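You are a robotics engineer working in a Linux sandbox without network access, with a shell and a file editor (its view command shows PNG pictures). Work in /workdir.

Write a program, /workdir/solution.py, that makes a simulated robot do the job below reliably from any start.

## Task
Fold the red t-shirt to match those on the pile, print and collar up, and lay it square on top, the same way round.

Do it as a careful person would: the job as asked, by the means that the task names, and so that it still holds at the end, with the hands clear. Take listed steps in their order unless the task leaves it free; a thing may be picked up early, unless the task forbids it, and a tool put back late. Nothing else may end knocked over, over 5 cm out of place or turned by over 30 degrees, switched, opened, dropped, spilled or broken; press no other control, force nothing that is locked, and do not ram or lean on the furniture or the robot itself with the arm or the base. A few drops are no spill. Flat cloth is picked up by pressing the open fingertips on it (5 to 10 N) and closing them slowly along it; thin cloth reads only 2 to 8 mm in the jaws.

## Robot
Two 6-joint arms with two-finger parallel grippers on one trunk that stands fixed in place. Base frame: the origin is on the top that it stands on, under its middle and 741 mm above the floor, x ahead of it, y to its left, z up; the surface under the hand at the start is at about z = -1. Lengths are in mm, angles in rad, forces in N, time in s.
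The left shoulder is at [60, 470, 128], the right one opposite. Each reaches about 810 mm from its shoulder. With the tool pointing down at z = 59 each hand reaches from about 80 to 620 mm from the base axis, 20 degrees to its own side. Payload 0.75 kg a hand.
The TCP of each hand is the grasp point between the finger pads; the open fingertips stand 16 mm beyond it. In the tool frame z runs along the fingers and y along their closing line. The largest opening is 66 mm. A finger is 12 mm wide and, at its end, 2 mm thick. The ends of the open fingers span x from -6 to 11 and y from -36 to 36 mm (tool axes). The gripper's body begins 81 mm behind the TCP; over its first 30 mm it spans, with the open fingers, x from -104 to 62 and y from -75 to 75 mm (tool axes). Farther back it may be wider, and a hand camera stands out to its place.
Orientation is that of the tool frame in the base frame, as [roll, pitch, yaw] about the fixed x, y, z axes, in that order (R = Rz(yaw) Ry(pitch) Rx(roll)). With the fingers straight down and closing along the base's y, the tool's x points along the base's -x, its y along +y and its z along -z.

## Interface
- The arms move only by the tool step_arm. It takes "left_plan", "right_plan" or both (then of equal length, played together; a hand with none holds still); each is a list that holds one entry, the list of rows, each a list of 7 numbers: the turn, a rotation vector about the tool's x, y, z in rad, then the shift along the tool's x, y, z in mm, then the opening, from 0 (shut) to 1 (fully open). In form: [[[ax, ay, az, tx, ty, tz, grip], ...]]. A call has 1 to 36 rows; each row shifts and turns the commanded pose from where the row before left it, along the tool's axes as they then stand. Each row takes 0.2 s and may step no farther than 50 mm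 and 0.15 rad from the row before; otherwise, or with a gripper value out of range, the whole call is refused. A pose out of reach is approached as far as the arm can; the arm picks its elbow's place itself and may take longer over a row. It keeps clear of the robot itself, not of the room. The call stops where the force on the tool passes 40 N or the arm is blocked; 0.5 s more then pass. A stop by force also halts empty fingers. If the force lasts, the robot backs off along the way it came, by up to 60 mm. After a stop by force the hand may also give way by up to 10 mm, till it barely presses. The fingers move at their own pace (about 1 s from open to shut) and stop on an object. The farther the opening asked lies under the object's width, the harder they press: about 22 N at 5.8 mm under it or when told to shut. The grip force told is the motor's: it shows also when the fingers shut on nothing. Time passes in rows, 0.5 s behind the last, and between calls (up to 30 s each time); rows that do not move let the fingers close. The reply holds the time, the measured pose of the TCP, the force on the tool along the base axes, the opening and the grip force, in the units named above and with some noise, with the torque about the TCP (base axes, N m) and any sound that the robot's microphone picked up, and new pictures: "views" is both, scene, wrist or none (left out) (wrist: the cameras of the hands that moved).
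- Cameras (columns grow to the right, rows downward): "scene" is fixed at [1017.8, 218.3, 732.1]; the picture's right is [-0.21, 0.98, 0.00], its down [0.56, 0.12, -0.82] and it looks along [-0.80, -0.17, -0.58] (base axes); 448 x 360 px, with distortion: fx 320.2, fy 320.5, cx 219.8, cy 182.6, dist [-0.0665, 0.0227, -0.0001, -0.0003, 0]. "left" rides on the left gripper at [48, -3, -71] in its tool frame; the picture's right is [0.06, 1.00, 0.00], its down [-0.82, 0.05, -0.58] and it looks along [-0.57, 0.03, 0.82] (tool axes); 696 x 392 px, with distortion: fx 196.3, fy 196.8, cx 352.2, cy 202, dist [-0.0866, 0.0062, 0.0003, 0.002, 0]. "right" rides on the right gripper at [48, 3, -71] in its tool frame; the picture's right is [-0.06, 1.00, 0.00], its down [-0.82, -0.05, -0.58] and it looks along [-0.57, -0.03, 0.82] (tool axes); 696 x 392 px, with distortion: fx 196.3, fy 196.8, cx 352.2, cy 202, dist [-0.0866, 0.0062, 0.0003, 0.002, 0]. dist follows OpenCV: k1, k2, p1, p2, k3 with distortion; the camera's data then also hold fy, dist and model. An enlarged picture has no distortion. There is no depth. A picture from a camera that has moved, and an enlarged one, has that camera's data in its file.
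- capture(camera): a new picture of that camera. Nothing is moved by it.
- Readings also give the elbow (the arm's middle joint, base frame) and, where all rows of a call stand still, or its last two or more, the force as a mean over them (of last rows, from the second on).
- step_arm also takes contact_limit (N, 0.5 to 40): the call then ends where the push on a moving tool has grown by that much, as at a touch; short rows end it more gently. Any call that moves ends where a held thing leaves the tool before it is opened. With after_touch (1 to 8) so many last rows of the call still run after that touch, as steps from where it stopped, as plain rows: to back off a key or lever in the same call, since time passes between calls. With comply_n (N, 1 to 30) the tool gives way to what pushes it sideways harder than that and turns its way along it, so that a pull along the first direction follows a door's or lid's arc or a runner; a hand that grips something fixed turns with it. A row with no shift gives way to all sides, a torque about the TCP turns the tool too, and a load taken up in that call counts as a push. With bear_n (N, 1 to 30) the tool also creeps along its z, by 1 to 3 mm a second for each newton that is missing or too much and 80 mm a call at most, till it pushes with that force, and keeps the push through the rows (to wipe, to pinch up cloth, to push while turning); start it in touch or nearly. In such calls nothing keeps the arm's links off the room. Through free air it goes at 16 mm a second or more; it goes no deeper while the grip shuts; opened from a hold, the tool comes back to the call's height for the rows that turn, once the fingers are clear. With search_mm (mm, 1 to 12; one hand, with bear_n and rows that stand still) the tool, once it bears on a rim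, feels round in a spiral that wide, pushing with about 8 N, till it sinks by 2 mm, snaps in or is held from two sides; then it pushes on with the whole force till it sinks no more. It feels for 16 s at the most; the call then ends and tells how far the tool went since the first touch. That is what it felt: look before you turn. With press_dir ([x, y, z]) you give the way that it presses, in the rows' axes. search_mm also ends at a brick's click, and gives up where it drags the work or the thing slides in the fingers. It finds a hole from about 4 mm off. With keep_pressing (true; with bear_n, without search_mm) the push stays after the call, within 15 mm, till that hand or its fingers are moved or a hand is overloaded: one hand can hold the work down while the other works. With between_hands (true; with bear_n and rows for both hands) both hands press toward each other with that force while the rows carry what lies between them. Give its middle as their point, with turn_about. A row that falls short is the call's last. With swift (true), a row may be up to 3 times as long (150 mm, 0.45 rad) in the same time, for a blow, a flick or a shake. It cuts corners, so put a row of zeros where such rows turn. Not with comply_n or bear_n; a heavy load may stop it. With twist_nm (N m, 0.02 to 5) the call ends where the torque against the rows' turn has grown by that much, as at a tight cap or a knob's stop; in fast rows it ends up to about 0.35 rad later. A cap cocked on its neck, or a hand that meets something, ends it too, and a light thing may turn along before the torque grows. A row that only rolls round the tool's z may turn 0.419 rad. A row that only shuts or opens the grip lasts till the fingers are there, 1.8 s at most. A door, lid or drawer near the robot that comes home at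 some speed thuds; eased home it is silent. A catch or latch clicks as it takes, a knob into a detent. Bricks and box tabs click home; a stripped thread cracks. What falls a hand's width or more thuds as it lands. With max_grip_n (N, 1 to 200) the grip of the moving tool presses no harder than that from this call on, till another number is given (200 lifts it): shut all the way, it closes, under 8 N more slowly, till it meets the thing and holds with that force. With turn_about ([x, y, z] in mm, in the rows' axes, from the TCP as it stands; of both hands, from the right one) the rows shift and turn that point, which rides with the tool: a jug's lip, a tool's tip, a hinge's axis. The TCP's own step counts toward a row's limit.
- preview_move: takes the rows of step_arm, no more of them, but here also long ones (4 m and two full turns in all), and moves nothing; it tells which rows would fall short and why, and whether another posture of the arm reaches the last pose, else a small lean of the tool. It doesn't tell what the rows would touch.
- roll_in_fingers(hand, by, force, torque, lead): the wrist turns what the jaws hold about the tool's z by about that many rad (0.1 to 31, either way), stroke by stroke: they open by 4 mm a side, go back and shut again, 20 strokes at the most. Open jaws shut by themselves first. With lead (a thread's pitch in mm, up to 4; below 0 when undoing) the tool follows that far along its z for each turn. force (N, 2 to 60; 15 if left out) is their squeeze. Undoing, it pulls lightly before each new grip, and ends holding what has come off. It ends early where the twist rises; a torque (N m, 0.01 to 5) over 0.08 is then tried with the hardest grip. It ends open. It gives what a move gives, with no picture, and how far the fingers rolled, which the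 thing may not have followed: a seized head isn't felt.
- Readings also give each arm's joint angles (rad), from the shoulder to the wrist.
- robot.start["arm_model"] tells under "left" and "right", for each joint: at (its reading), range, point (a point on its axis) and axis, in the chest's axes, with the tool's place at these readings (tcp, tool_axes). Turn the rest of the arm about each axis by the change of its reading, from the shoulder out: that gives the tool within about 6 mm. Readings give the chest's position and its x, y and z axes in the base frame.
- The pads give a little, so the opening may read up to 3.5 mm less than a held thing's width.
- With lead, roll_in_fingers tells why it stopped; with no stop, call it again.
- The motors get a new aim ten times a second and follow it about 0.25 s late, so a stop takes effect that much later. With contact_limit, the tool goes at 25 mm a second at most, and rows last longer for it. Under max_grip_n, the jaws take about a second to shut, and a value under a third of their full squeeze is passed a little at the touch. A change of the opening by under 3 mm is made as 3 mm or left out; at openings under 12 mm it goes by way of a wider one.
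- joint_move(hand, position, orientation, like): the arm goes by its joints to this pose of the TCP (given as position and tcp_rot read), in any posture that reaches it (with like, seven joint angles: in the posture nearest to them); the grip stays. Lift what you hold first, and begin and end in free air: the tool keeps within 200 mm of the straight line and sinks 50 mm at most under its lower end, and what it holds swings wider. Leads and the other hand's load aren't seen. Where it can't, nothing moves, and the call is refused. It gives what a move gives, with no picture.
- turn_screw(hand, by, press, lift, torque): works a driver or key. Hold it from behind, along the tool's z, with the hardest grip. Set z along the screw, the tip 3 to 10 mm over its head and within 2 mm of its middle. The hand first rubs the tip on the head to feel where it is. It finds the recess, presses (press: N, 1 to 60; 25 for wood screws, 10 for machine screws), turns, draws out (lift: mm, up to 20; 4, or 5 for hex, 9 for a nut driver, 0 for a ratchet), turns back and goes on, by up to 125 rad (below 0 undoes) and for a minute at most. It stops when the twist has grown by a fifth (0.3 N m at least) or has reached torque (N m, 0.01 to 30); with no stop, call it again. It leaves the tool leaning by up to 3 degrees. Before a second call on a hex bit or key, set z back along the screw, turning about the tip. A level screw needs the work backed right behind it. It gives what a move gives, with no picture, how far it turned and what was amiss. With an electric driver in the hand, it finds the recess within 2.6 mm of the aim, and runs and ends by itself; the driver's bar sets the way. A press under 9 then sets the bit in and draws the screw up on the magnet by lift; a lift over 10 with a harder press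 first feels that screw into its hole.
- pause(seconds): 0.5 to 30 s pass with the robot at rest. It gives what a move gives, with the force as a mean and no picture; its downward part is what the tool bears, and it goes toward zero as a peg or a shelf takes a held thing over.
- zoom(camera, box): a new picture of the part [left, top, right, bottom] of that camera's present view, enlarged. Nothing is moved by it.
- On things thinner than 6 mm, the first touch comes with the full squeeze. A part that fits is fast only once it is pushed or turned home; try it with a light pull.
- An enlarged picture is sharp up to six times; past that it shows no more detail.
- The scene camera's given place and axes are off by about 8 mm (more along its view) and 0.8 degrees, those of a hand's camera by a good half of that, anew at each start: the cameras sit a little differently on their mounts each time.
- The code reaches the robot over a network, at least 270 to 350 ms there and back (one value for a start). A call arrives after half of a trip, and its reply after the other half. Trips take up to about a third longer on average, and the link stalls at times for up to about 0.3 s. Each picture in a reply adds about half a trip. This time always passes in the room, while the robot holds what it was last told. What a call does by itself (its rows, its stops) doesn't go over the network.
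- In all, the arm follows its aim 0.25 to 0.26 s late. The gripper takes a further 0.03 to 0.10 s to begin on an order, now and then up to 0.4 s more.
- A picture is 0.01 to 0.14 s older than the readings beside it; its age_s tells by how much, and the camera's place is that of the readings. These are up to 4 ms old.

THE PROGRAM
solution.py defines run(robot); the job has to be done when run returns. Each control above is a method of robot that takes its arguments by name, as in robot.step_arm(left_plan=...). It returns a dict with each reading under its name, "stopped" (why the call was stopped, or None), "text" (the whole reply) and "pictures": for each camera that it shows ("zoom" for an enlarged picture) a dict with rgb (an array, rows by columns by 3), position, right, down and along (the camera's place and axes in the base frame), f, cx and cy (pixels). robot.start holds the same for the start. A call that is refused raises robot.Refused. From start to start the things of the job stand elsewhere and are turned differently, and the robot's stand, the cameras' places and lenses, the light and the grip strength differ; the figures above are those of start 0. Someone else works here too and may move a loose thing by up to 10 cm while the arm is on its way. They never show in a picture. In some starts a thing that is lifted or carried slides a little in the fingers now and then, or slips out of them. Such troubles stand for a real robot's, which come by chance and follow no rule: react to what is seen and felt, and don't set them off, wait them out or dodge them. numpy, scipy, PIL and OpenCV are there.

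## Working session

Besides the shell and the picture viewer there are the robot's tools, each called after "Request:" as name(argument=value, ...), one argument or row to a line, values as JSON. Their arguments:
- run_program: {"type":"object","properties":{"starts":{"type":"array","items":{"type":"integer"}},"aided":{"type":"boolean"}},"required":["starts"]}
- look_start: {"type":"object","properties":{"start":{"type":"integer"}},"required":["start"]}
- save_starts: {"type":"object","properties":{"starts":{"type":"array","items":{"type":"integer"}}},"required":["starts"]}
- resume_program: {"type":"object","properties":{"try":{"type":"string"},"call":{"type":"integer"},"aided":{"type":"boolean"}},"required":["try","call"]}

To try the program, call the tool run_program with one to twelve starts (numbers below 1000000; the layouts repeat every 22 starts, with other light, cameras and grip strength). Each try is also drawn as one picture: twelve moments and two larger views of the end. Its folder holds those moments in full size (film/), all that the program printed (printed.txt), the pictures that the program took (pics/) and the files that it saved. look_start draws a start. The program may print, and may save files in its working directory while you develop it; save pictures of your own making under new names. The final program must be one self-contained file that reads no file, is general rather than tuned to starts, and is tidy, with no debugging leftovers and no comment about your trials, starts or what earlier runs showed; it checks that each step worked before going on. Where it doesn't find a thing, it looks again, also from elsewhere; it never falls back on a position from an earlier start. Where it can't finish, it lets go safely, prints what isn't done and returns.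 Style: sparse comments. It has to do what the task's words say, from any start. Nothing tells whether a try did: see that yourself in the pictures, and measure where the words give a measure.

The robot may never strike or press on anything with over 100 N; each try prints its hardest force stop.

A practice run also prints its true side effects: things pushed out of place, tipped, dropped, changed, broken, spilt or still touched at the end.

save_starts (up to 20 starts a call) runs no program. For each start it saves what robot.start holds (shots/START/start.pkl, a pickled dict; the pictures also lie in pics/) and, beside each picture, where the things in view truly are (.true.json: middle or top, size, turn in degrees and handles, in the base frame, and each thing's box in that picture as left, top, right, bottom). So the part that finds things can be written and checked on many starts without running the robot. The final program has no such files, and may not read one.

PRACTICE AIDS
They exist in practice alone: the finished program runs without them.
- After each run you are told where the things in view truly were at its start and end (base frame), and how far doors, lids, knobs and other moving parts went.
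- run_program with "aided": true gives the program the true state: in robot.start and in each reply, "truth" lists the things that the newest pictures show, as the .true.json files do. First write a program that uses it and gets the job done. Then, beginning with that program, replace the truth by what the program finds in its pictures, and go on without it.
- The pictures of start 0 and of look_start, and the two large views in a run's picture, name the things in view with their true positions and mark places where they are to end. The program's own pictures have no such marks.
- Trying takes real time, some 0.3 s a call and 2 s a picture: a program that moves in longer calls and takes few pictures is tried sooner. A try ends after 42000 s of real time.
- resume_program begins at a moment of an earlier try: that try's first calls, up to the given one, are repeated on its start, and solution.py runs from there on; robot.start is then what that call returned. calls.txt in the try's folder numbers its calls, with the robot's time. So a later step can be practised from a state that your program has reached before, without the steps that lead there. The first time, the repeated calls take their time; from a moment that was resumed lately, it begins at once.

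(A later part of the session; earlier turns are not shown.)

```bash
cd /workdir && ls -la . src dev && wc -l src/* && cat src/a_arm.py
```

```text
.:
total 104
drwxr-xr-x  8 agent agent  4096 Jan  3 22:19 .
drwxr-xr-x 22 root  root   4096 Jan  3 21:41 ..
drwxr-xr-x  2 agent agent  4096 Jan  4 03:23 dev
drwxr-xr-x  2 agent agent  4096 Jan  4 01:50 pics
drwxr-xr-x 72 agent agent  4096 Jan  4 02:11 runs
drwxr-xr-x 30 agent agent  4096 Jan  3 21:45 shots
-rw-r--r--  1 agent agent 71639 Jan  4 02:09 solution.py
drwxr-xr-x  2 agent agent  4096 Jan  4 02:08 src
drwxr-xr-x  3 agent agent  4096 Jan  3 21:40 start0

dev:
total 33224
drwxr-xr-x 2 agent agent     4096 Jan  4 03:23 .
drwxr-xr-x 8 agent agent     4096 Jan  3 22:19 ..
-rw-r--r-- 1 agent agent      195 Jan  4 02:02 all6.sh
-rw-r--r-- 1 agent agent     5042 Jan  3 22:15 ba.py
-rw-r--r-- 1 agent agent     2934 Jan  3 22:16 ba2.py
-rw-r--r-- 1 agent agent  1241426 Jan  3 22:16 ba_006_start10.pkl
-rw-r--r-- 1 agent agent  1173832 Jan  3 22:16 ba_006_start15.pkl
-rw-r--r-- 1 agent agent  1093124 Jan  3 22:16 ba_006_start17.pkl
-rw-r--r-- 1 agent agent  1354065 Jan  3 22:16 ba_006_start2.pkl
-rw-r--r-- 1 agent agent  1061401 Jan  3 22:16 ba_006_start39.pkl
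-rw-r--r-- 1 agent agent  1061607 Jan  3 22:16 ba_006_start54.pkl
-rw-r--r-- 1 agent agent  1260565 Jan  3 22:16 ba_006_start76.pkl
-rw-r--r-- 1 agent agent  1239453 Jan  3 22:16 ba_006_start8.pkl
-rw-r--r-- 1 agent agent      542 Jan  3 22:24 build.py
-rw-r--r-- 1 agent agent 10879939 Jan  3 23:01 cache.pkl
-rw-r--r-- 1 agent agent     1409 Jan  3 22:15 cam.py
-rw-r--r-- 1 agent agent     1327 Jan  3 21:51 e1.py
-rw-r--r-- 1 agent agent     2790 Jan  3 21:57 e2.py
-rw-r--r-- 1 agent agent     3246 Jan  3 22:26 e3.py
-rw-r--r-- 1 agent agent     1218 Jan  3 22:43 e4.py
-rw-r--r-- 1 agent agent     1204 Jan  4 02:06 e5.py
-rw-r--r-- 1 agent agent      791 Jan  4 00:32 e6.py
-rw-r--r-- 1 agent agent     1000 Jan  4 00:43 e7.py
-rw-r--r-- 1 agent agent      379 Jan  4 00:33 ed.py
-rw-r--r-- 1 agent agent      509 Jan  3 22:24 env.py
-rw-r--r-- 1 agent agent     1377 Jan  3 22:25 fake.py
-rw-r--r-- 1 agent agent     6299 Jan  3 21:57 lib0.py
-rw-r--r-- 1 agent agent      717 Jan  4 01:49 looks.py
-rw-r--r-- 1 agent agent      909 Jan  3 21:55 mont.py
-rw-r--r-- 1 agent agent      801 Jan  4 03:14 pics.py
-rw-r--r-- 1 agent agent      769 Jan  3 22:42 show.py
-rw-r--r-- 1 agent agent 13506410 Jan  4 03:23 spread13.pkl
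-rw-r--r-- 1 agent agent     1178 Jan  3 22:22 t1.py
-rw-r--r-- 1 agent agent     1572 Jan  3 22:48 t2.py
-rw-r--r-- 1 agent agent     1271 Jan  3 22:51 t3.py
-rw-r--r-- 1 agent agent     3517 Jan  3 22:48 t4.py
-rw-r--r-- 1 agent agent      420 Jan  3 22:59 t5.py
-rw-r--r-- 1 agent agent     3156 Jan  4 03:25 t6.py
-rw-r--r-- 1 agent agent     1484 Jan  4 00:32 t7.py

src:
total 92
drwxr-xr-x 2 agent agent  4096 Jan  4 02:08 .
drwxr-xr-x 8 agent agent  4096 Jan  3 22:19 ..
-rw-r--r-- 1 agent agent 12049 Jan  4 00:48 a_arm.py
-rw-r--r-- 1 agent agent 17898 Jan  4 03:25 b_see.py
-rw-r--r-- 1 agent agent 13065 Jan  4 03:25 c_work.py
-rw-r--r-- 1 agent agent 27018 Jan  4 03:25 d_job.py
-rw-r--r-- 1 agent agent  4309 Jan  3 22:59 z_dbg.py
  277 src/a_arm.py
  345 src/b_see.py
  234 src/c_work.py
  434 src/d_job.py
  110 src/z_dbg.py
 1400 total
"""Spread a crumpled t-shirt, fold it like those on the pile and lay it on top of them.

Lengths are in mm and angles in rad, in the base frame. A hand's state is the array
[x, y, z, yaw, lean x, lean y, opening] of its fingertips: they point down, turned by yaw, then tipped toward lean.
"""
import itertools

import cv2
import numpy as np
from scipy import ndimage
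from scipy.optimize import minimize
from scipy.spatial.transform import Rotation
from scipy.stats import theilslopes

HANDS = ("left", "right")
SIDE = {"left": 1, "right": -1}
SHOULDER = {h: np.array([60.0, 470.0 * SIDE[h], 128.0]) for h in HANDS}
UPPER_ARM, FOREARM, HAND, CRANK = 305.9, 300.0, 216.0, 0.196
STRETCHED = 598.0
JOINT_MIN = np.array([-3.0, -1.75, 0.08, -2.9, 0.2, -2.98])
JOINT_MAX = np.array([3.0, 1.2, 3.05, 2.9, 2.14, 2.98])
FINGERTIP, JAWS = 16.0, 66.0
DOWN = np.diag([-1.0, 1.0, -1.0])
HAND_BALLS = np.array([[0, 25, -26, 16], [0, -25, -26, 16], [0, 35, -71, 28], [0, -35, -71, 28],
                       [0, 50, -116, 32], [0, -50, -116, 32], [36, 0, -116, 30], [-72, 0, -121, 38],
                       [0, 0, -166, 45], [0, 0, -216, 42]], float)
STAND_BALLS = np.array([[0, 0, 20, 58]] + [[0, 0, z, 40 if z < 130 else 25] for z in range(70, 900, 30)]
                       + [[x, y * side, 15, 35] for side in (1, -1) for along in range(0, 170, 24)
                          for x, y in ((140 - along, 387), (140, 387 + along))], float)


class Setback(Exception):
    """A step did not work, and the shirt has to be looked at again."""


def wrap(angle):
    return (angle + np.pi) % (2 * np.pi) - np.pi


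def heading(angle):
    return np.array([np.cos(angle), np.sin(angle)])


def angle_of(v):
    return np.arctan2(v[1], v[0])


def unit(v):
    return v / max(np.linalg.norm(v), 1e-9)


def rot_y(a):
    return np.array([[np.cos(a), 0, np.sin(a)], [0, 1, 0], [-np.sin(a), 0, np.cos(a)]])


def rot_z(a):
    return np.array([[np.cos(a), -np.sin(a), 0], [np.sin(a), np.cos(a), 0], [0, 0, 1]])


# ---------------------------------------------------------------- arm geometry

def lean_matrix(lean):
    turn = rot_z(angle_of(lean))
    return turn @ rot_y(-np.hypot(*lean)) @ turn.T


def tool_axes(state):
    return lean_matrix(state[4:6]) @ rot_z(state[3]) @ DOWN


def bearing(hand, point):
    return angle_of(np.asarray(point[:2]) - SHOULDER[hand][:2])


def reach(hand, points):
    return np.linalg.norm(np.asarray(points)[..., :2] - SHOULDER[hand][:2], axis=-1)


def state_of(hand, point, axes, opening):
    lean = unit(axes[:2, 2]) * np.arccos(np.clip(-axes[2, 2], -1, 1))
    ahead = bearing(hand, point)
    yaw = ahead + wrap(angle_of((lean_matrix(lean).T @ axes @ DOWN)[:, 0]) - ahead)
    return np.array([*point, yaw, *lean, opening])


def forward(hand, q):
    """A point on each joint's axis, those axes, the fingertips and the tool's axes."""
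    waist = rot_z(q[0])
    fore = waist @ rot_y(q[1] + q[2])
    tool = fore @ rot_z(q[3]) @ rot_y(q[4])
    elbow = SHOULDER[hand] + UPPER_ARM * (waist @ rot_y(q[1] + CRANK))[:, 2]
    wrist = elbow + FOREARM * fore[:, 2]
    points = np.array([SHOULDER[hand], SHOULDER[hand], elbow, wrist, wrist, wrist])
    axes = np.array([waist[:, 2], waist[:, 1], waist[:, 1], fore[:, 2], tool[:, 1], tool[:, 2]])
    return points, axes, wrist + HAND * tool[:, 2], tool @ rot_z(q[5])


def inverse(hand, state, spare=0.0):
    """Joint angles for a state, or None. With spare = 1 they keep a little way from all limits."""
    tool = tool_axes(state)
    wrist = state[:3] - HAND * tool[:, 2] - SHOULDER[hand]
    span = np.linalg.norm(wrist)
    if not 90 < span < STRETCHED - 8 * spare or np.hypot(*wrist[:2]) < 50:
        return None
    line = np.arccos(wrist[2] / span)
    upper = line - np.arccos((UPPER_ARM ** 2 + span ** 2 - FOREARM ** 2) / (2 * UPPER_ARM * span))
    fore = line + np.arccos((FOREARM ** 2 + span ** 2 - UPPER_ARM ** 2) / (2 * FOREARM * span))
    m = (rot_z(angle_of(wrist)) @ rot_y(fore)).T @ tool
    q = np.array([angle_of(wrist), upper - CRANK, fore - upper + CRANK, angle_of(m[:, 2]),
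                  np.arccos(np.clip(m[2, 2], -1, 1)), np.arctan2(m[2, 1], -m[2, 0])])
    return q if np.all((q > JOINT_MIN + 0.04 * spare) & (q < JOINT_MAX - 0.04 * spare)) else None


def reaching(hand, point, yaw, opening, lean=(0, 0)):
    """The state at a point that leans as wished, and to or from the shoulder only as far as the arm needs."""
    ahead = bearing(hand, point)
    for away, roll in itertools.product(sorted(np.arange(-15, 45) * 0.04, key=abs), (2.8, 2.6, 2.4)):
        state = np.array([*point, ahead + np.clip(yaw - ahead, -roll, roll), *(lean + away * heading(ahead)), opening])
        if inverse(hand, state, 1) is not None:
            return state
    raise Setback(f"the {hand} hand cannot reach {np.round(point)}")


def shifted(state, by=(0, 0, 0), opening=None):
    return np.array([*(state[:3] + by), *state[3:6], state[6] if opening is None else opening])


def gap(a, b):
    return (np.linalg.norm(a[:, None, :3] - b[:, :3], axis=2) - a[:, None, 3] - b[:, 3]).min()


def arm_balls(hand, state, obstacles):
    """Balls that cover the hand and forearm, or None if they are out of reach or touch something."""
    q = inverse(hand, state)
    if q is None:
        return None
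    joints = forward(hand, q)[0]
    tool = np.c_[state[:3] + HAND_BALLS[:, :3] @ tool_axes(state).T, HAND_BALLS[:, 3]]
    balls = np.r_[tool, np.c_[np.linspace(joints[2], joints[3], 8)[:-1], np.full(7, 38)]]
    own = np.r_[np.c_[np.linspace(joints[1], joints[2], 6), [55, 35, 30, 30, 30, 35]],
                [[*SHOULDER[hand][:2] - [10, 0], 25, 125]]]
    clear = min(gap(balls, obstacles), gap(tool, own), (tool[4:, 2] - tool[4:, 3]).min())
    return balls if clear > 5 else None


def joint_readings(hand, reply):
    mirror = -SIDE[hand]
    return np.delete(reply[hand + "_joint angles"], 2) * [mirror, 1, 1, mirror, 1, mirror]


def read_pose(hand, reply):
    axes = Rotation.from_euler("xyz", reply[hand + "_tcp_rot"]).as_matrix()
    return reply[hand + "_position"] + FINGERTIP * axes[:, 2], axes


def joint_effect(hand, q, point):
    """Shift of a point on the tool, and turn of the tool, for a small turn of each joint (6 x 6)."""
    points, axes = forward(hand, q)[:2]
    return np.c_[np.cross(axes, point - points), axes].T


class Arms:
    """Moves the hands through true states, allowing for the joints' zero offsets."""

    def __init__(self, robot):
        self.robot = robot
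        self.reply = robot.start
        self.offsets = {h: np.zeros(6) for h in HANDS}
        self.obstacles = STAND_BALLS
        self.aim, self.state = {}, {}
        for h in HANDS:
            self.restart(h, min(self.width(h) / JAWS, 1.0))

    def width(self, hand):
        return self.reply[hand + "_gripper_width"]

    def true_state(self, hand, pose, opening):
        error = joint_effect(hand, joint_readings(hand, self.reply), pose[0]) @ self.offsets[hand]
        return state_of(hand, pose[0] + error[:3], Rotation.from_rotvec(error[3:]).as_matrix() @ pose[1], opening)

    def measured(self, hand):
        return self.true_state(hand, read_pose(hand, self.reply), self.state[hand][6])

    def restart(self, hand, opening):
        self.aim[hand] = read_pose(hand, self.reply)
        self.state[hand] = self.true_state(hand, self.aim[hand], opening)

    def resync(self):
        """Where a free, lightly loaded hand rests far from its aim, a stop has left the robot with another aim."""
        for h in HANDS:
            (point, axes), (aim_point, aim_axes) = read_pose(h, self.reply), self.aim[h]
            if np.linalg.norm(point - aim_point) > 8 or Rotation.from_matrix(axes.T @ aim_axes).magnitude() > 0.04:
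                dbg("RESYNC", h, point - aim_point)  #D
                self.restart(h, self.state[h][6])

    def set_offsets(self, offsets):
        self.offsets = offsets
        self.state = {h: self.true_state(h, self.aim[h], self.state[h][6]) for h in HANDS}

    def divide(self, stops, start, step, turn):
        rows = [dict(start or self.state)]
        for stop in stops:
            first = rows[-1]
            change = {h: stop.get(h, first[h]) - first[h] for h in HANDS}
            need = [max(np.linalg.norm(d[:3]) / stop.get("step", step), self.swing(first[h], d) / turn)
                    for h, d in change.items()]
            count = max(int(np.ceil(max(need))), stop.get("rows", 1))
            rows += [{h: first[h] + change[h] * (i + 1) / count for h in HANDS} for i in range(count)]
        return rows[1:]

    def path(self, stops, start=None):
        """States of both hands, row by row. A stop may give its own "step" or its least number of "rows"."""
        rows = [{h: s if inverse(h, s) is not None else reaching(h, s[:3], s[3], s[6], s[4:6]) for h, s in row.items()}
                for row in self.divide(stops, start, 46.0, 0.135)]
        return self.divide(rows, start, 46.5, 0.14)

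    @staticmethod
    def swing(state, change):
        axes = np.array([tool_axes(state + change * k) for k in np.linspace(0, 1, 7)])
        return 6 * Rotation.from_matrix(axes[:-1].transpose(0, 2, 1) @ axes[1:]).magnitude().max()

    def fits(self, states, apart=12):
        balls = [arm_balls(h, states[h], self.obstacles) for h in HANDS if h in states]
        return all(b is not None for b in balls) and (len(balls) < 2 or gap(*balls) > apart)

    def is_free(self, stops, start=None):
        try:
            return all(self.fits(stop) for stop in stops) and all(self.fits(row) for row in self.path(stops, start))
        except Setback:
            return False

    def command(self, hand, state):
        q = inverse(hand, state)
        error = joint_effect(hand, joint_readings(hand, self.reply) if q is None else q, state[:3]) @ self.offsets[hand]
        return state[:3] - error[:3], Rotation.from_rotvec(-error[3:]).as_matrix() @ tool_axes(state)

    def encode(self, rows, hands):
        """The robot's plans for states that follow one another, and the poses in which they end."""
        plans, aim = {h + "_plan": [[]] for h in hands}, dict(self.aim)
        for row, h in itertools.product(rows, hands):
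            (p0, r0), (p1, r1) = aim[h], self.command(h, row[h])
            shift = r0.T @ (p1 - p0 - FINGERTIP * (r1 - r0)[:, 2])
            numbers = [*Rotation.from_matrix(r0.T @ r1).as_rotvec(), *shift, np.clip(row[h][6], 0, 1)]
            plans[h + "_plan"][0].append([float(n) for n in numbers])
            aim[h] = p1, r1
        return plans, aim

    def run(self, stops, **options):
        """Plays the stops, and returns why the robot ended them early, or None."""
        hands = [h for h in HANDS if any(h in stop for stop in stops)]
        rows = self.path(stops)
        while rows:
            now, rows = rows[:36], rows[36:]
            plans, aim = self.encode(now, hands)
            self.reply = self.robot.step_arm(**plans, **options | ({"views": "none"} if rows else {}))
            self.aim, self.state = aim, dict(now[-1])
            dbg_move(self, hands, len(now))  #D
            why = self.reply["stopped"] or ("out of reach" if "out of reach" in self.reply["text"] else None)
            if why:
                for h in hands:
                    self.restart(h, min(self.width(h) / JAWS, 1.0) if self.width(h) > 18 else 0.0)
                return why
        return None

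    def move(self, *stops, **options):
        why = self.run(stops, **options)
        if why:
            raise Setback(f"a move ended early: {why}")

    def travel(self, goal, **options):
        """Takes empty hands to their goals by the first of a few simple routes that is free."""
        single = [{h: s} for h, s in goal.items()]
        back = {h: reaching(h, [300, 330 * SIDE[h], 260], s[3], s[6]) for h, s in goal.items()}
        routes = [[goal], single, single[::-1]] + [[{**goal, h: s}, goal] for h, s in back.items()] + [[back, goal]]
        self.move(*next((r for r in routes if self.is_free(r)), routes[-1]), **options)
```

```bash
cd /workdir && cat src/b_see.py
```

```text
# ---------------------------------------------------------------- pictures

CELL = 2.5
CORNER = np.array([-150.0, -780.0])
GRID = CORNER + CELL * np.stack(np.indices((360, 625)), axis=-1)


def disc(radius):
    size = 2 * int(round(radius / CELL)) + 1
    return cv2.getStructuringElement(cv2.MORPH_ELLIPSE, (size, size))


def morph(mask, operation, radius):
    return cv2.morphologyEx(mask.astype(np.uint8), operation, disc(radius)) > 0


def area(mask):
    return mask.sum() * CELL ** 2


def sample(image, points):
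    """Values of a map of the table at points."""
    cells = np.moveaxis((np.atleast_2d(points) - CORNER) / CELL, -1, 0)
    return ndimage.map_coordinates(np.asarray(image, np.float32), cells, order=1, mode="nearest")


def depth_in(mask):
    """Distance to the mask's border: above zero inside, below zero outside."""
    inner, outer = (cv2.distanceTransform(m.astype(np.uint8), cv2.DIST_L2, 5) for m in (mask, ~mask))
    return CELL * np.where(mask, inner - 0.5, 0.5 - outer).clip(-999, 999)


def blobs(mask, least_area):
    labels, count = ndimage.label(mask)
    areas = np.bincount(labels.ravel(), minlength=count + 1)[1:] * CELL ** 2
    return [labels == i + 1 for i in np.argsort(-areas) if areas[i] > least_area]


def outline(mask):
    contours = cv2.findContours(mask.astype(np.uint8), cv2.RETR_EXTERNAL, cv2.CHAIN_APPROX_NONE)[0]
    return CORNER + CELL * max(contours, key=len)[:, 0, ::-1]


class View:
    """One picture, sorted into kinds of pixels, with the camera's place."""

    def __init__(self, camera, reply):
        self.data = data = reply["pictures"][camera]
        self.camera = camera
        self.given = np.array(data["position"], float), np.stack([data[k] for k in ("right", "down", "along")], axis=1)
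        self.position, self.axes = self.given

        # How the camera's pose depends on the 30 errors: joints and camera mount of each hand, scene camera.
        self.effect = np.zeros((6, 30))
        if camera in HANDS:
            first = 12 * HANDS.index(camera)
            self.effect[:, first:first + 6] = joint_effect(camera, joint_readings(camera, reply), self.position)
            self.effect[:, first + 6:first + 12] = np.kron(np.eye(2), read_pose(camera, reply)[1])
        else:
            self.effect[:, 24:] = np.eye(6)

        rgb = np.asarray(data["rgb"], np.float32)
        red, green, blue = cv2.split(np.log(cv2.GaussianBlur(rgb, (0, 0), 0.8) + 8))
        redness = red - green - 0.6 * (green - blue)
        self.grey = np.log(rgb.mean(axis=2) + 5)
        self.yellow = green - blue
        self.cloth = self.ink = dyed = morph((redness > 0.33) & (red > np.log(42)), cv2.MORPH_OPEN, CELL)
        if dyed.any():
            pale = ~dyed & (green > np.median(green[dyed]) + 0.35) & (green - blue < np.median((green - blue)[dyed]) + 0.04)
            between, patches = morph(dyed, cv2.MORPH_CLOSE, 14 * CELL), ndimage.label(pale)[0]
            enclosed = np.bincount(patches.ravel(), between.ravel()) > 0.3 * np.bincount(patches.ravel())
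            self.ink = pale & (between | enclosed[patches])
            self.cloth = ndimage.binary_fill_holes(morph(dyed | self.ink, cv2.MORPH_CLOSE, CELL))
        warm = cv2.GaussianBlur(red - blue, (0, 0), 1.3) > 0.25
        self.wood = morph(warm & (abs(redness - 0.03) < 0.15) & (red > np.log(55)), cv2.MORPH_CLOSE, CELL) & ~self.cloth
        dark = morph((red < np.log(85)) & (red - blue < 0.22), cv2.MORPH_OPEN, CELL)
        dark |= morph((red < np.log(62)) & ~dyed, cv2.MORPH_OPEN, 3 * CELL)
        self.clear = ~ndimage.binary_fill_holes(morph(dark, cv2.MORPH_DILATE, 3 * CELL))

    def correct(self, errors):
        change = self.effect @ errors
        self.position = self.given[0] + change[:3]
        self.axes = Rotation.from_rotvec(change[3:]).as_matrix() @ self.given[1]
        return self

    def pixels(self, points):
        local = (points - self.position) @ self.axes
        x, y = (local[..., i] / np.maximum(local[..., 2], 1e-3) for i in (0, 1))
        k1, k2, p1, p2, k3 = self.data["dist"]
        r2 = np.minimum(x * x + y * y, 9)
        scale = 1 + r2 * (k1 + r2 * (k2 + r2 * k3))
        u = self.data["cx"] + self.data["f"] * (x * scale + 2 * p1 * x * y + p2 * (r2 + 2 * x * x))
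        v = self.data["cy"] + self.data["fy"] * (y * scale + 2 * p2 * x * y + p1 * (r2 + 2 * y * y))
        return [np.where(r2 < 9, w, -99).astype(np.float32) for w in (u, v)]

    def from_above(self, height, *layers):
        """Layers of the picture as maps of a level plane, and last how steeply each cell is seen."""
        points = np.dstack([GRID, np.full(GRID.shape[:2], height)])
        u, v = self.pixels(points)
        steep = (self.position[2] - height) / np.linalg.norm(points - self.position, axis=2)
        return [cv2.remap(layer.astype(np.float32), u, v, cv2.INTER_LINEAR) for layer in layers] + [steep]


# ---------------------------------------------------------------- calibration on the table's grain

def grain(view, height):
    grey, wood, steep = view.from_above(height, view.grey, morph(view.wood, cv2.MORPH_ERODE, 2 * CELL))
    seen = morph((wood > 0.99) & (steep > 0.5), cv2.MORPH_ERODE, 8).astype(np.float32)
    fine, coarse = (cv2.GaussianBlur(grey * seen, (0, 0), s) / (cv2.GaussianBlur(seen, (0, 0), s) + 1e-6)
                    for s in (0.8, 5))
    return np.clip(fine - coarse, -0.12, 0.12) * seen, seen


def match_grain(one, other, search, half=16):
    """Yields a place in one map, the same place in the other, and a weight matrix for their difference."""
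    shared = cv2.blur(one[1] * other[1], (2 * half, 2 * half))[half:-half:20, half:-half:20]
    padded = np.pad(other[0], search)
    for i, j in 20 * np.argwhere(shared > 0.8):
        size = 2 * (half + search)
        score = cv2.matchTemplate(padded[i:i + size, j:j + size], one[0][i:i + 2 * half, j:j + 2 * half],
                                  cv2.TM_CCORR_NORMED)
        a, b = np.unravel_index(score.argmax(), score.shape)
        if not 0.5 < score[a, b] < 0.999 or min(a, b) < 1 or max(a, b) >= 2 * search:
            continue
        s = score[a - 1:a + 2, b - 1:b + 2].astype(float)
        mixed = (s[0, 2] + s[2, 0] - s[0, 0] - s[2, 2]) / 4
        curve = np.array([[2 * s[1, 1] - s[0, 1] - s[2, 1], mixed], [mixed, 2 * s[1, 1] - s[1, 0] - s[1, 2]]])
        if np.linalg.eigvalsh(curve)[0] > 2e-3:
            fine = np.linalg.solve(curve, [(s[2, 1] - s[0, 1]) / 2, (s[1, 2] - s[1, 0]) / 2]).clip(-1, 1)
            place = GRID[i + half, j + half]
            yield place, place + CELL * (fine + [a, b] - search), np.linalg.cholesky(curve / (1.05 - s[1, 1])).T


def ground_points(views, index, rays, height):
    """Where rays meet the table, and how that changes with the 30 errors and the table's height."""
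    origin = np.array([v.position for v in views])[index]
    way = np.einsum("nij,nj->ni", np.array([v.axes for v in views])[index], rays)
    way *= ((height - origin[:, 2]) / way[:, 2])[:, None]
    shift = np.dstack([np.tile(np.eye(2), (len(way), 1, 1)), -way[:, :2] / way[:, 2:]])
    turn = shift @ np.stack([np.cross(e, way) for e in np.eye(3)], axis=-1)
    slope = np.dstack([shift, turn]) @ np.array([v.effect for v in views])[index]
    return (origin + way)[:, :2], np.dstack([slope, -shift[:, :, 2]])


def calibrate(views):
    """The errors of joints and cameras, and the table's height, with which all views of the grain agree."""
    spread = np.array(([0.02] * 3 + [0.035] * 3 + [3.5] * 3 + [0.006] * 3) * 2 + [8] * 3 + [0.012] * 3 + [4.0])
    expected = np.r_[np.zeros(30), -4.0]
    x = expected.copy()
    for search, tolerances in ((22, (30, 20, 10, 10, 5, 5, 3, 3, 2)), (9, (4, 3, 2, 1, 1)), (4, (1, 1, 0.7, 0.7))):
        maps = [grain(v, x[30]) for v in views]
        found = [(a, b, (np.r_[p, x[30]] - views[a].position) @ views[a].axes,
                  (np.r_[q, x[30]] - views[b].position) @ views[b].axes, weight)
                 for a, b in itertools.combinations(range(len(views)), 2)
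                 for p, q, weight in match_grain(maps[a], maps[b], search)]
        if len(found) < 100:
            break
        a, b, rays_a, rays_b, weights = (np.array(column) for column in zip(*found))
        for tolerance in tolerances:
            (p, dp), (q, dq) = ground_points(views, a, rays_a, x[30]), ground_points(views, b, rays_b, x[30])
            miss = np.einsum("nij,nj->ni", weights, p - q)
            trust = 0.15 / np.sqrt(1 + (miss ** 2).sum(axis=1) / tolerance ** 2)
            slope = (weights @ (dp - dq) * trust[:, None, None]).reshape(-1, 31)
            x -= np.linalg.solve(slope.T @ slope + np.diag(spread ** -2),
                                 slope.T @ (miss * trust[:, None]).ravel() + (x - expected) / spread ** 2)
            for v in views:
                v.correct(x[:30])
        dbg("calibration", len(found), np.percentile(np.linalg.norm(p - q, axis=1), [25, 50, 75]).round(1), x[30].round(1))  #D
    return x[:30], x[30]


# ---------------------------------------------------------------- what lies on the table

def cloth_map(views, height):
    """Cells of a level plane that no view shows to be free of cloth, and how much print each shows."""
    red, bare, white, seen = (np.zeros(GRID.shape[:2], np.float32) for _ in range(4))
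    for v in views:
        inside, ink, clear, steep = v.from_above(height, v.cloth, v.ink, v.clear)
        weight = (clear > 0.99) * np.clip((steep - 0.35) / 0.3, 0, 1)
        red += weight * (inside > 0.5)
        bare += weight * (inside <= 0.5)
        white += weight * ink
        seen += weight
    cloth = morph((red > 0.2) & (bare < 0.7) & (bare < 0.5 * red), cv2.MORPH_OPEN, CELL)
    cloth = ndimage.binary_fill_holes(morph(cloth, cv2.MORPH_CLOSE, 2 * CELL))
    return cloth, white / (seen + 1e-6)


def is_missing(view, mask, height):
    """Whether a view shows bare table well inside a mask."""
    wood, steep = view.from_above(height, view.wood & view.clear)
    return area((wood > 0.9) & (steep > 0.5) & (depth_in(mask) > 16)) > 600


class Box:
    """A rectangle on the table. Its "up" points to the collar; own coordinates are (across, up)."""

    def __init__(self, centre, angle, width=0.0, length=0.0):
        self.centre, self.angle, self.width, self.length = np.array(centre, float), angle, width, length
        self.up, self.across = heading(angle), heading(angle - np.pi / 2)

    def place(self, own):
        return self.centre + np.asarray(own) @ [self.across, self.up]

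    def own(self, points):
        return (points - self.centre) @ np.transpose([self.across, self.up])

    def distance(self, points):
        beyond = abs(self.own(points)) - [self.width / 2, self.length / 2]
        return np.linalg.norm(np.maximum(beyond, 0), axis=-1) + np.minimum(beyond.max(axis=-1), 0)


def find_table(views, height):
    """The rectangle that holds the most of the table's colour and the least of any other."""
    votes, weights = np.zeros((2, *GRID.shape[:2]), np.float32)
    middle = Box([280, 0], 0, 700, 300).distance(GRID) < 0
    for hand in HANDS:
        maps = [v.from_above(height, v.yellow, v.clear & ~v.cloth) for v in views if v.camera == hand]
        maps = [(yellow, (clear > 0.99) * (steep > 0.45) * steep ** 2) for yellow, clear, steep in maps]
        usual = np.median(np.concatenate([yellow[middle & (weight > 0)] for yellow, weight in maps]))
        for yellow, weight in maps:
            votes += weight * np.clip(0.17 - abs(yellow - usual), -0.05, 0.05)
            weights += weight
    votes = (votes / (weights + 0.1) - 0.002).ravel()
    fits = []
    for angle in np.radians(np.arange(-30, 31)):
        frame = Box([0, 0], angle)
        across, ahead = (frame.own(GRID).reshape(-1, 2) // 5).astype(int).T
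        front, right, left = (np.cumsum(np.bincount(index[part], votes[part])) for index, part in (
            (ahead, (ahead > 35) & (abs(across) < 100)), (across, (ahead > 35) & (ahead < 90) & (across > 0)),
            (-across, (ahead > 35) & (ahead < 90) & (across < 0))))
        low, high = 5 * np.array([-left.argmax(), -10]), 5 * np.array([right.argmax() + 1, front.argmax() + 1])
        fits.append(Box(frame.place((low + high) / 2), angle, *(high - low)))
    return max(fits, key=lambda box: votes[((box.distance(GRID) < 0) & (GRID[..., 0] > 175)).ravel()].sum())


def fit_box(mask, rough_angle):
    """The rectangle whose sides run along most of a mask's outline."""
    edge = outline(mask)
    best = None
    for angle in rough_angle + np.radians(np.arange(-40, 41)):
        frame = Box(edge.mean(axis=0), angle)
        own = frame.own(edge)
        bounds = np.percentile(own, [10, 90], axis=0).ravel()
        values = own[:, [0, 1, 0, 1]]
        for _ in range(2):
            nearest = abs(values - bounds).argmin(axis=1)
            bounds = np.array([np.median(values[nearest == k, k]) if (nearest == k).any() else bounds[k] for k in range(4)])
        cost = np.log1p((abs(values - bounds).min(axis=1) / 6) ** 2).mean()
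        if best is None or cost < best[0]:
            best = cost, Box(frame.place((bounds[:2] + bounds[2:]) / 2), angle, *(bounds[2:] - bounds[:2] + CELL))
    return best[1]


def print_height(views, region, table):
    """The height at which the views agree best on the print inside a region."""
    def agreement(height):
        points = np.c_[GRID[region], np.full(region.sum(), height)][None, :30000]
        ink, seen = np.array([cv2.remap(np.dstack([v.ink, v.clear]).astype(np.float32), *v.pixels(points), cv2.INTER_LINEAR)[0]
                              for v in views if v.ink.any()]).transpose(2, 0, 1)
        return np.triu(ink @ ink.T, 1).sum() / (np.triu(ink @ seen.T + seen @ ink.T, 1).sum() + 1)
    return max(table + np.arange(4, 100, 2), key=agreement) if any(v.ink.any() for v in views) else table


def folded_top(views, blob, table, height=None):
    """The top face of what lies folded in a blob, with its height and print, or None if it shows no print."""
    near = morph(blob, cv2.MORPH_DILATE, 15)
    height = height or print_height(views, depth_in(blob) > 0.3 * depth_in(blob).max(), table)
    ink = (cloth_map(views, height)[1] > 0.4) & near
    faces = blobs(cloth_map(views, height - 6)[0] & near, 15000)
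    if area(ink) < 3000 or not faces:
        return None
    middle = GRID[ink].mean(axis=0)
    box = fit_box(faces[0], angle_of(GRID[faces[0]].mean(axis=0) - middle))
    box.height, box.mask, box.print = height, faces[0], middle
    return box


def tips(mask):
    """Corners that stick out of a mask, as (point, outward direction, share of a disc there that is cloth)."""
    edge = outline(mask)
    kernel = disc(45).astype(np.float32)
    share = sample(cv2.filter2D(mask.astype(np.float32), -1, kernel / kernel.sum()), edge)
    inside = GRID[mask]
    found = []
    for i in np.argsort(share):
        if share[i] < 0.42 and all(np.linalg.norm(edge[i] - t[0]) > 70 for t in found):
            near = inside[np.linalg.norm(inside - edge[i], axis=1) < 45]
            found.append((edge[i], unit(edge[i] - near.mean(axis=0)), share[i]))
    return found


class Flank:
    """One side of a spread shirt. Own coordinates run from its hem corner: (outward, toward the collar)."""

    def __init__(self, corner, angle, handed):
        self.corner, self.angle, self.handed = np.array(corner, float), angle, handed
        self.up, self.out = heading(angle), heading(angle + handed * np.pi / 2)

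    def way(self, own):
        return np.asarray(own) @ [self.out, self.up]

    def place(self, own):
        return self.corner + self.way(own)

    def own(self, points):
        return (points - self.corner) @ np.transpose([self.out, self.up])


def fit_flank(depth, rough):
    """Fits the hem and the side seam near a hem corner, and notes how well they run along the outline."""
    edges = np.r_[np.linspace([0, 15], [0, 110], 16), np.linspace([-20, 0], [-235, 0], 16)]

    def moved(x):
        return Flank(rough.corner + x[:2], rough.angle + x[2] / 150, rough.handed)

    best = minimize(lambda x: np.log1p((sample(depth, moved(x).place(edges)) / 5) ** 2).mean(), np.zeros(3),
                    method="Nelder-Mead", options={"initial_simplex": 12 * np.eye(4, 3), "xatol": 0.3, "fatol": 0.01})
    flank = moved(best.x)
    flank.misfit = np.percentile(abs(sample(depth, flank.place(edges))).reshape(2, -1), 80, axis=1).max()
    return flank


def flanks(mask, laid=None):
    """Sides of a mask that show a hem corner, a straight seam and a sleeve. Where the hem was just laid, less will do."""
    depth, found = depth_in(mask), []
    for (point, outward, _), handed in itertools.product(tips(mask), (1, -1)):
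        flank = fit_flank(depth, Flank(point, angle_of(outward) - handed * 0.75 * np.pi, handed))
        out, up = flank.own(GRID[mask]).T
        lower, middle, sleeve = (up > 20) & (up < 90), abs(out + 140) < 60, (out > 22) & (up > 120)
        if not lower.any() or not middle.any():
            continue
        flank.width, flank.length = -np.percentile(out[lower], 1), np.percentile(up[middle], 99.5)
        hem = abs(sample(depth, flank.place(np.linspace([-20, 0], [25 - flank.width, 0], 20)))).max()
        expected = laid is not None and abs(wrap(flank.angle - laid)) < 0.4 and flank.misfit < 20
        flank.open = expected or (area(sleeve) > 700 and flank.length > BODY_LENGTH - 50)
        flank.doubt = flank.misfit + abs(flank.width - BODY_WIDTH) / 5 + 8 * (area(sleeve) < 700) + (np.percentile(up, 1) < -15) * 20
        if 235 < flank.width < 375 and flank.length > 220 and (expected or (flank.misfit < 9 and hem < 20)):
            found.append(flank)
    return sorted(found, key=lambda f: f.doubt)


def edge_near(mask, point):
    edge = ndimage.gaussian_filter1d(outline(mask), 4, axis=0, mode="wrap")
    return edge[np.linalg.norm(edge - point, axis=1).argmin()]
```

```bash
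cd /workdir && cat src/c_work.py
```

```text
# ---------------------------------------------------------------- looking and handling

# Poses of the left hand as x, y, z, yaw and lean; the right hand mirrors them.
SURVEY = [(250, 440, 270, 0, 0), (250, 300, 280, -0.7, 0), (350, 200, 400, 0, 0.6), (330, 150, 190, 0, 0),
          (330, 150, 190, 1.6, 0), (330, 400, 190, 1.6, 0), (250, 300, 280, 1.05, 0), (490, 320, 190, 0, 0)]
OVERVIEW = [(420, 280, 280, 0, 0), (210, 280, 290, 0, 0), (300, 200, 410, 2.1, 0.6)]
HOVER, BITE = 125.0, 29.0


class TipGrip:
    """The fingers close across a tip. They lean away from the heap, narrow side to it, and so take nothing else."""

    tilt, leeway = 0.0, 0.8

    def __init__(self, tip, turn):
        self.point, self.outward, self.turn = tip[0] - VAR['tip'] * tip[1], tip[1], turn
        self.ways = [heading(angle_of(self.outward) + np.pi / 2)]

    def stance(self, way, skew):
        """Where the middle of the jaws comes down, and their opening."""
        return self.point, 0.72

    def dislike(self, yaw, lean):
        return 2 * abs(lean - 0.3) if heading(yaw) @ self.outward < 0 else 1.2 + 2 * abs(lean + 0.5)


class EdgeGrip:
    """One finger comes down on the point, a bite inside an edge, and the other, a little lower, beside the edge.

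    They close along one of the ways, give or take leeway; afterwards the hand turns by turn.
    """

    tilt, turn = 0.06, 0.0

    def __init__(self, point, *ways, bite=BITE, leeway=0.55):
        self.point, self.ways, self.bite, self.leeway = point, ways, bite, leeway

    def stance(self, way, skew):
        span = (self.bite + 12) / np.cos(skew)
        return self.point + span / 2 * heading(angle_of(way) + skew), span / JAWS

    @staticmethod
    def dislike(yaw, lean):
        return 2 * abs(lean)


class Bench:
    """The arms, and what they know of the table, the pile and the shirt."""

    def __init__(self, robot):
        self.robot, self.arms = robot, Arms(robot)
        self.errors, self.level = np.zeros(30), -4.0
        self.pile = self.mask = self.laid = None
        self.stacked = False
        self.yaws = {}

    def pictures(self):
        return [View(c, self.arms.reply).correct(self.errors) for c in self.arms.reply["pictures"]]

    def tour(self, poses, hands=HANDS):
        views = []
        for x, y, z, yaw, lean in poses:
            points = {h: [x, y * SIDE[h], z] for h in hands}
            self.arms.travel({h: reaching(h, p, yaw * SIDE[h], 1, lean * heading(bearing(h, p))) for h, p in points.items()},
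                             views="both" if (x, y, z, yaw, lean) == poses[-1] else "wrist")
            views += self.pictures()
            if (x, y, z, yaw, lean) == OVERVIEW[1]:
                self.arms.resync()
        return views

    def survey(self):
        views = self.tour(SURVEY + OVERVIEW)
        self.errors, self.level = calibrate(views)
        self.arms.set_offsets({"left": self.errors[:6], "right": self.errors[12:18]})
        self.table = find_table(views, self.level)
        dbg_keep("calibration", (self.errors, self.level, vars(self.table)))  #D
        latest = cloth_map(views[-7:], self.level + 6)[0]
        dbg("stale views", [i for i, v in enumerate(views) if is_missing(v, depth_in(latest) > 10, self.level)])  #D
        self.interpret([v for v in views[:-7] if not is_missing(v, depth_in(latest) > 10, self.level)] + views[-7:])
        self.home = Box(self.pile.centre, self.pile.angle)
        self.feel_table()

    def feel_table(self):
        """Sets the fingertips gently on a bare spot, to learn at what height each hand reads the table."""
        spots = {}
        for h in HANDS:
            ring = SHOULDER[h][:2] + np.concatenate([r * heading(np.linspace(-1.5, 1.5, 41)).T for r in (290, 350, 410)])
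            room = np.min([self.room(ring), -sample(depth_in(self.mask), ring), 190 - abs(ring[:, 1] * SIDE[h] - 330) / 1.5], axis=0)
            spots[h] = np.array([*ring[room.argmax()], self.level, 0, 0, 0, 0.6])
        self.arms.travel(self.over(spots, HOVER))
        self.arms.run([{h: shifted(s, (0, 0, 14)) for h, s in spots.items()} | {"step": 25},
                       {h: shifted(s, (0, 0, -12)) for h, s in spots.items()} | {"step": 1.5}], contact_limit=25)
        felt = {h: np.clip(self.arms.measured(h)[2], self.level - 9, self.level + 3) for h in HANDS}
        dbg("felt", {h: round(z - self.level, 1) for h, z in felt.items()})  #D
        self.floor = np.mean(list(felt.values()))
        self.arms.move(self.over(spots, HOVER))

    def look(self, closely_at=None):
        views = self.tour(OVERVIEW)
        if closely_at is not None:
            x, y = closely_at
            views += self.tour([(max(x + dx, 260), max(abs(y) + dy, 60), 200, 0, 0) for dx, dy in ((-40, -90), (90, 0), (-40, 90))],
                               HANDS[:1] if y > 0 else HANDS[1:])
        self.interpret(views)

    def interpret(self, views):
        self.views = views
        self.cloth, self.ink = cloth_map(views, self.level + 6)
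        tops = [folded_top(views, blob, self.level, self.pile and self.pile.height)
                for blob in blobs(self.cloth, 30000) if area(blob) < 90000]
        tops = [t for t in tops if t and t.height > self.level + 25 and area(t.mask ^ (t.distance(GRID) < 0)) < 0.2 * area(t.mask)
                and (self.pile is None or np.linalg.norm(t.centre - self.pile.centre) < 170)]
        if tops and self.stacked != 'unchecked':
            self.set_pile(tops[0])
        if self.pile is None:
            raise Setback("no pile in view")
        rest = blobs(morph(self.cloth & (self.pile.distance(GRID) > 12), cv2.MORPH_OPEN, 8), 12000)
        self.mask = rest[0] if rest else np.zeros_like(self.cloth)
        dbg("look", _n[0], "area", area(self.mask), "pile", self.pile.centre.round(), np.degrees(self.pile.angle).round(), round(self.pile.width), round(self.pile.length), round(self.pile.height - self.level), self.pile.own(self.pile.print).round())  #D
        dbg_map("look", views, self.level + 6, [self.mask], [self.pile, self.table], [t[0] for t in tips(self.mask)] if rest else [])  #D
        if not rest and not self.stacked:
            raise Setback("no shirt in view")

    def set_pile(self, pile):
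        self.pile = pile
        steps = np.linspace(-0.45, 0.45, 6)
        spots = pile.place(np.array(list(itertools.product(steps * pile.width, steps * pile.length))))
        self.arms.obstacles = np.r_[STAND_BALLS, [[*p, pile.height - 36, 28] for p in spots]]

    def table_room(self, points):
        """How far points lie from the table's edge and the robot."""
        return np.min([-self.table.distance(points), np.linalg.norm(points, axis=-1) - 60,
                       *(Box(SHOULDER[h][:2], 0, 216, 210).distance(points) for h in HANDS)], axis=0)

    def room(self, points):
        return np.minimum(self.table_room(points), self.pile.distance(points) - 20)

    def pinches(self, hand, grip):
        """States that set both fingertips down at a grip, as (cost, state, the arm's balls)."""
        ahead = bearing(hand, grip.point)
        for (rank, way), turn, lean in itertools.product(enumerate(grip.ways), np.radians(np.arange(0, 360, 15)),
                                                         np.linspace(-0.8, 0.8, 17)):
            skew = wrap(2 * turn) / 2
            if abs(skew) > grip.leeway:
                continue
            yaw = ahead + wrap(angle_of(way) + np.pi / 2 + turn - ahead)
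            middle, opening = grip.stance(way, skew)
            state = np.array([*middle, self.floor, yaw, *lean * heading(yaw) - grip.tilt * heading(angle_of(way) + skew), opening])
            balls = None if inverse(hand, shifted(state, (0, 0, 22)), 1) is None else arm_balls(hand, state, self.arms.obstacles)
            if balls is not None:
                outward = SIDE[hand] * (yaw + grip.turn)
                twist = max(abs(outward + 0.9) - 2.6, 0) + 0.05 * abs(outward - 1.2)
                yield 0.8 * rank + 0.6 * abs(skew) / grip.leeway + grip.dislike(yaw, lean) + twist, state, balls

    def apart(self, wished, least=0.0):
        """States at the wished points that are in reach, with the wrists leaning apart as far as they need to."""
        middle = np.mean([s[:2] for s in wished.values()], axis=0)
        for kept, spread in [*itertools.product((1, 0.5, 0), least + np.arange(0, 0.7, 0.07)), (1, 0)]:
            states = {h: reaching(h, s[:3], s[3], s[6], kept * s[4:6] + spread * unit(middle - s[:2])) for h, s in wished.items()}
            if self.arms.fits(states, 22):
                break
        return states

    def holding(self, points, yaws, lean=(0, 0), spread=0.0, **pace):
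        """A stop for shut hands, with heights above the table."""
        return self.apart({h: np.array([*p[:2], min(p[2] + self.floor, 235 + 1.3 * reach(h, p)), yaws[h], *lean, 0])
                           for h, p in points.items()}, spread) | pace

    def plan(self, grips, *legs, dearest=5.0):
        """The cheapest pinch from which the hands can follow the stops that the legs give for their yaws, or None."""
        options = [(sum(o[0] for o in choice), {h: o[1] for h, o in zip(grips, choice)})
                   for choice in itertools.product(*(list(self.pinches(h, g)) for h, g in grips.items()))
                   if len(choice) < 2 or gap(choice[0][2], choice[1][2]) > 18]
        idle, tried = {h: self.aside(h) for h in HANDS if h not in grips}, []
        why = []  #D
        for cost, states in sorted(options, key=lambda o: o[0]):
            yaws = {h: s[3] + grips[h].turn for h, s in states.items()}
            if cost > dearest or len(tried) > 40 or tried.count(yaws) > 1:
                continue
            tried.append(yaws)
            try:
                stops = [self.over(states, 25)] + [stop for leg in legs for stop in leg(yaws)]
                if self.arms.is_free([self.over(states, HOVER)], idle | states) and self.arms.is_free(stops, idle | states):
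                    dbg("plan", round(cost, 2), len(why), why[:1], {h: s.round(2).tolist() for h, s in states.items()})  #D
                    return states
                why.append(dbg_why(self.arms, stops, idle | states))  #D
            except Setback as e:  #D
                why.append(str(e))  #D
            except Setback:
                pass
        dbg("no plan", (len(options), [(h, g.point.round().tolist(), len(list(self.pinches(h, g)))) for h, g in grips.items()]), *[f"\n   {np.round(list(y.values()), 1)} {w}" for y, w in zip(tried, why)][::12])  #D
        return None

    @staticmethod
    def aside(hand):
        return reaching(hand, [260, 480 * SIDE[hand], 290], 0, 1)

    def over(self, states, height, opening=None):
        return self.apart({h: shifted(s, (0, 0, height), opening) for h, s in states.items()})

    def check_unmoved(self, views):
        """Neither the shirt nor the pile may be missing where they were last seen."""
        for name, mask, height in (("shirt", self.mask, self.level + 6), ("pile", self.pile.mask, self.pile.height - 6)):
            if any(is_missing(v, mask, height) for v in views):
                raise Setback(f"the {name} has been moved")

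    def pinch(self, states, grips):
        arms = self.arms
        arms.travel({h: self.aside(h) for h in HANDS} | self.over(states, HOVER), views="both")
        dbg_map("hover", self.pictures(), self.level + 6, [self.mask], [s[:2] + np.outer([-1, 1], 33 * s[6] * heading(s[3] + np.pi / 2)) for s in states.values()])  #D
        self.check_unmoved(self.pictures())
        above = {h: shifted(s, (0, 0, np.sin(grips[h].tilt) * s[6] * JAWS / 2 + 14)) for h, s in states.items()}
        arms.move(self.over(states, 45), above | {"step": 16})
        down = {}
        for h, s in above.items():
            lag = arms.state[h] - arms.measured(h)
            down[h] = shifted(s, (*0.7 * lag[:2].clip(-8, 8), -15 + min(max(lag[2], -4), 1) - 7 * (reach(h, s) / 600) ** 2))
        self.yaws = {h: s[3] + grips[h].turn for h, s in states.items()}
        self.carry(down | {"rows": 6}, {h: shifted(s, opening=0) for h, s in down.items()}, self.over(states, 25, 0))

    def carry(self, *stops, **options):
        options["views"] = "both"  #D
        self.arms.move(*stops, **options)
        for h in self.yaws:
            if self.arms.width(h) < 0.6:
                raise Setback(f"the {h} hand holds no cloth")

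    def let_go(self, onward=(0, 0)):
        """Opens the fingers, brushes the edge between them flat by moving onward, and draws them out along their length."""
        states, self.yaws = {h: self.arms.state[h] for h in self.yaws}, {}
        opened = self.apart({h: shifted(s, (0, 0, 15 * abs(tool_axes(s)[2, 1])), 0.45) for h, s in states.items()})
        brushed = self.apart({h: shifted(s, (*onward, 3)) for h, s in opened.items()})
        out = self.apart({h: shifted(s, -40 * tool_axes(s)[:, 2]) for h, s in brushed.items()})
        self.arms.move(opened, {"rows": 2}, brushed | {"step": 20}, out | {"step": 20}, self.over(out, HOVER - 40))
```

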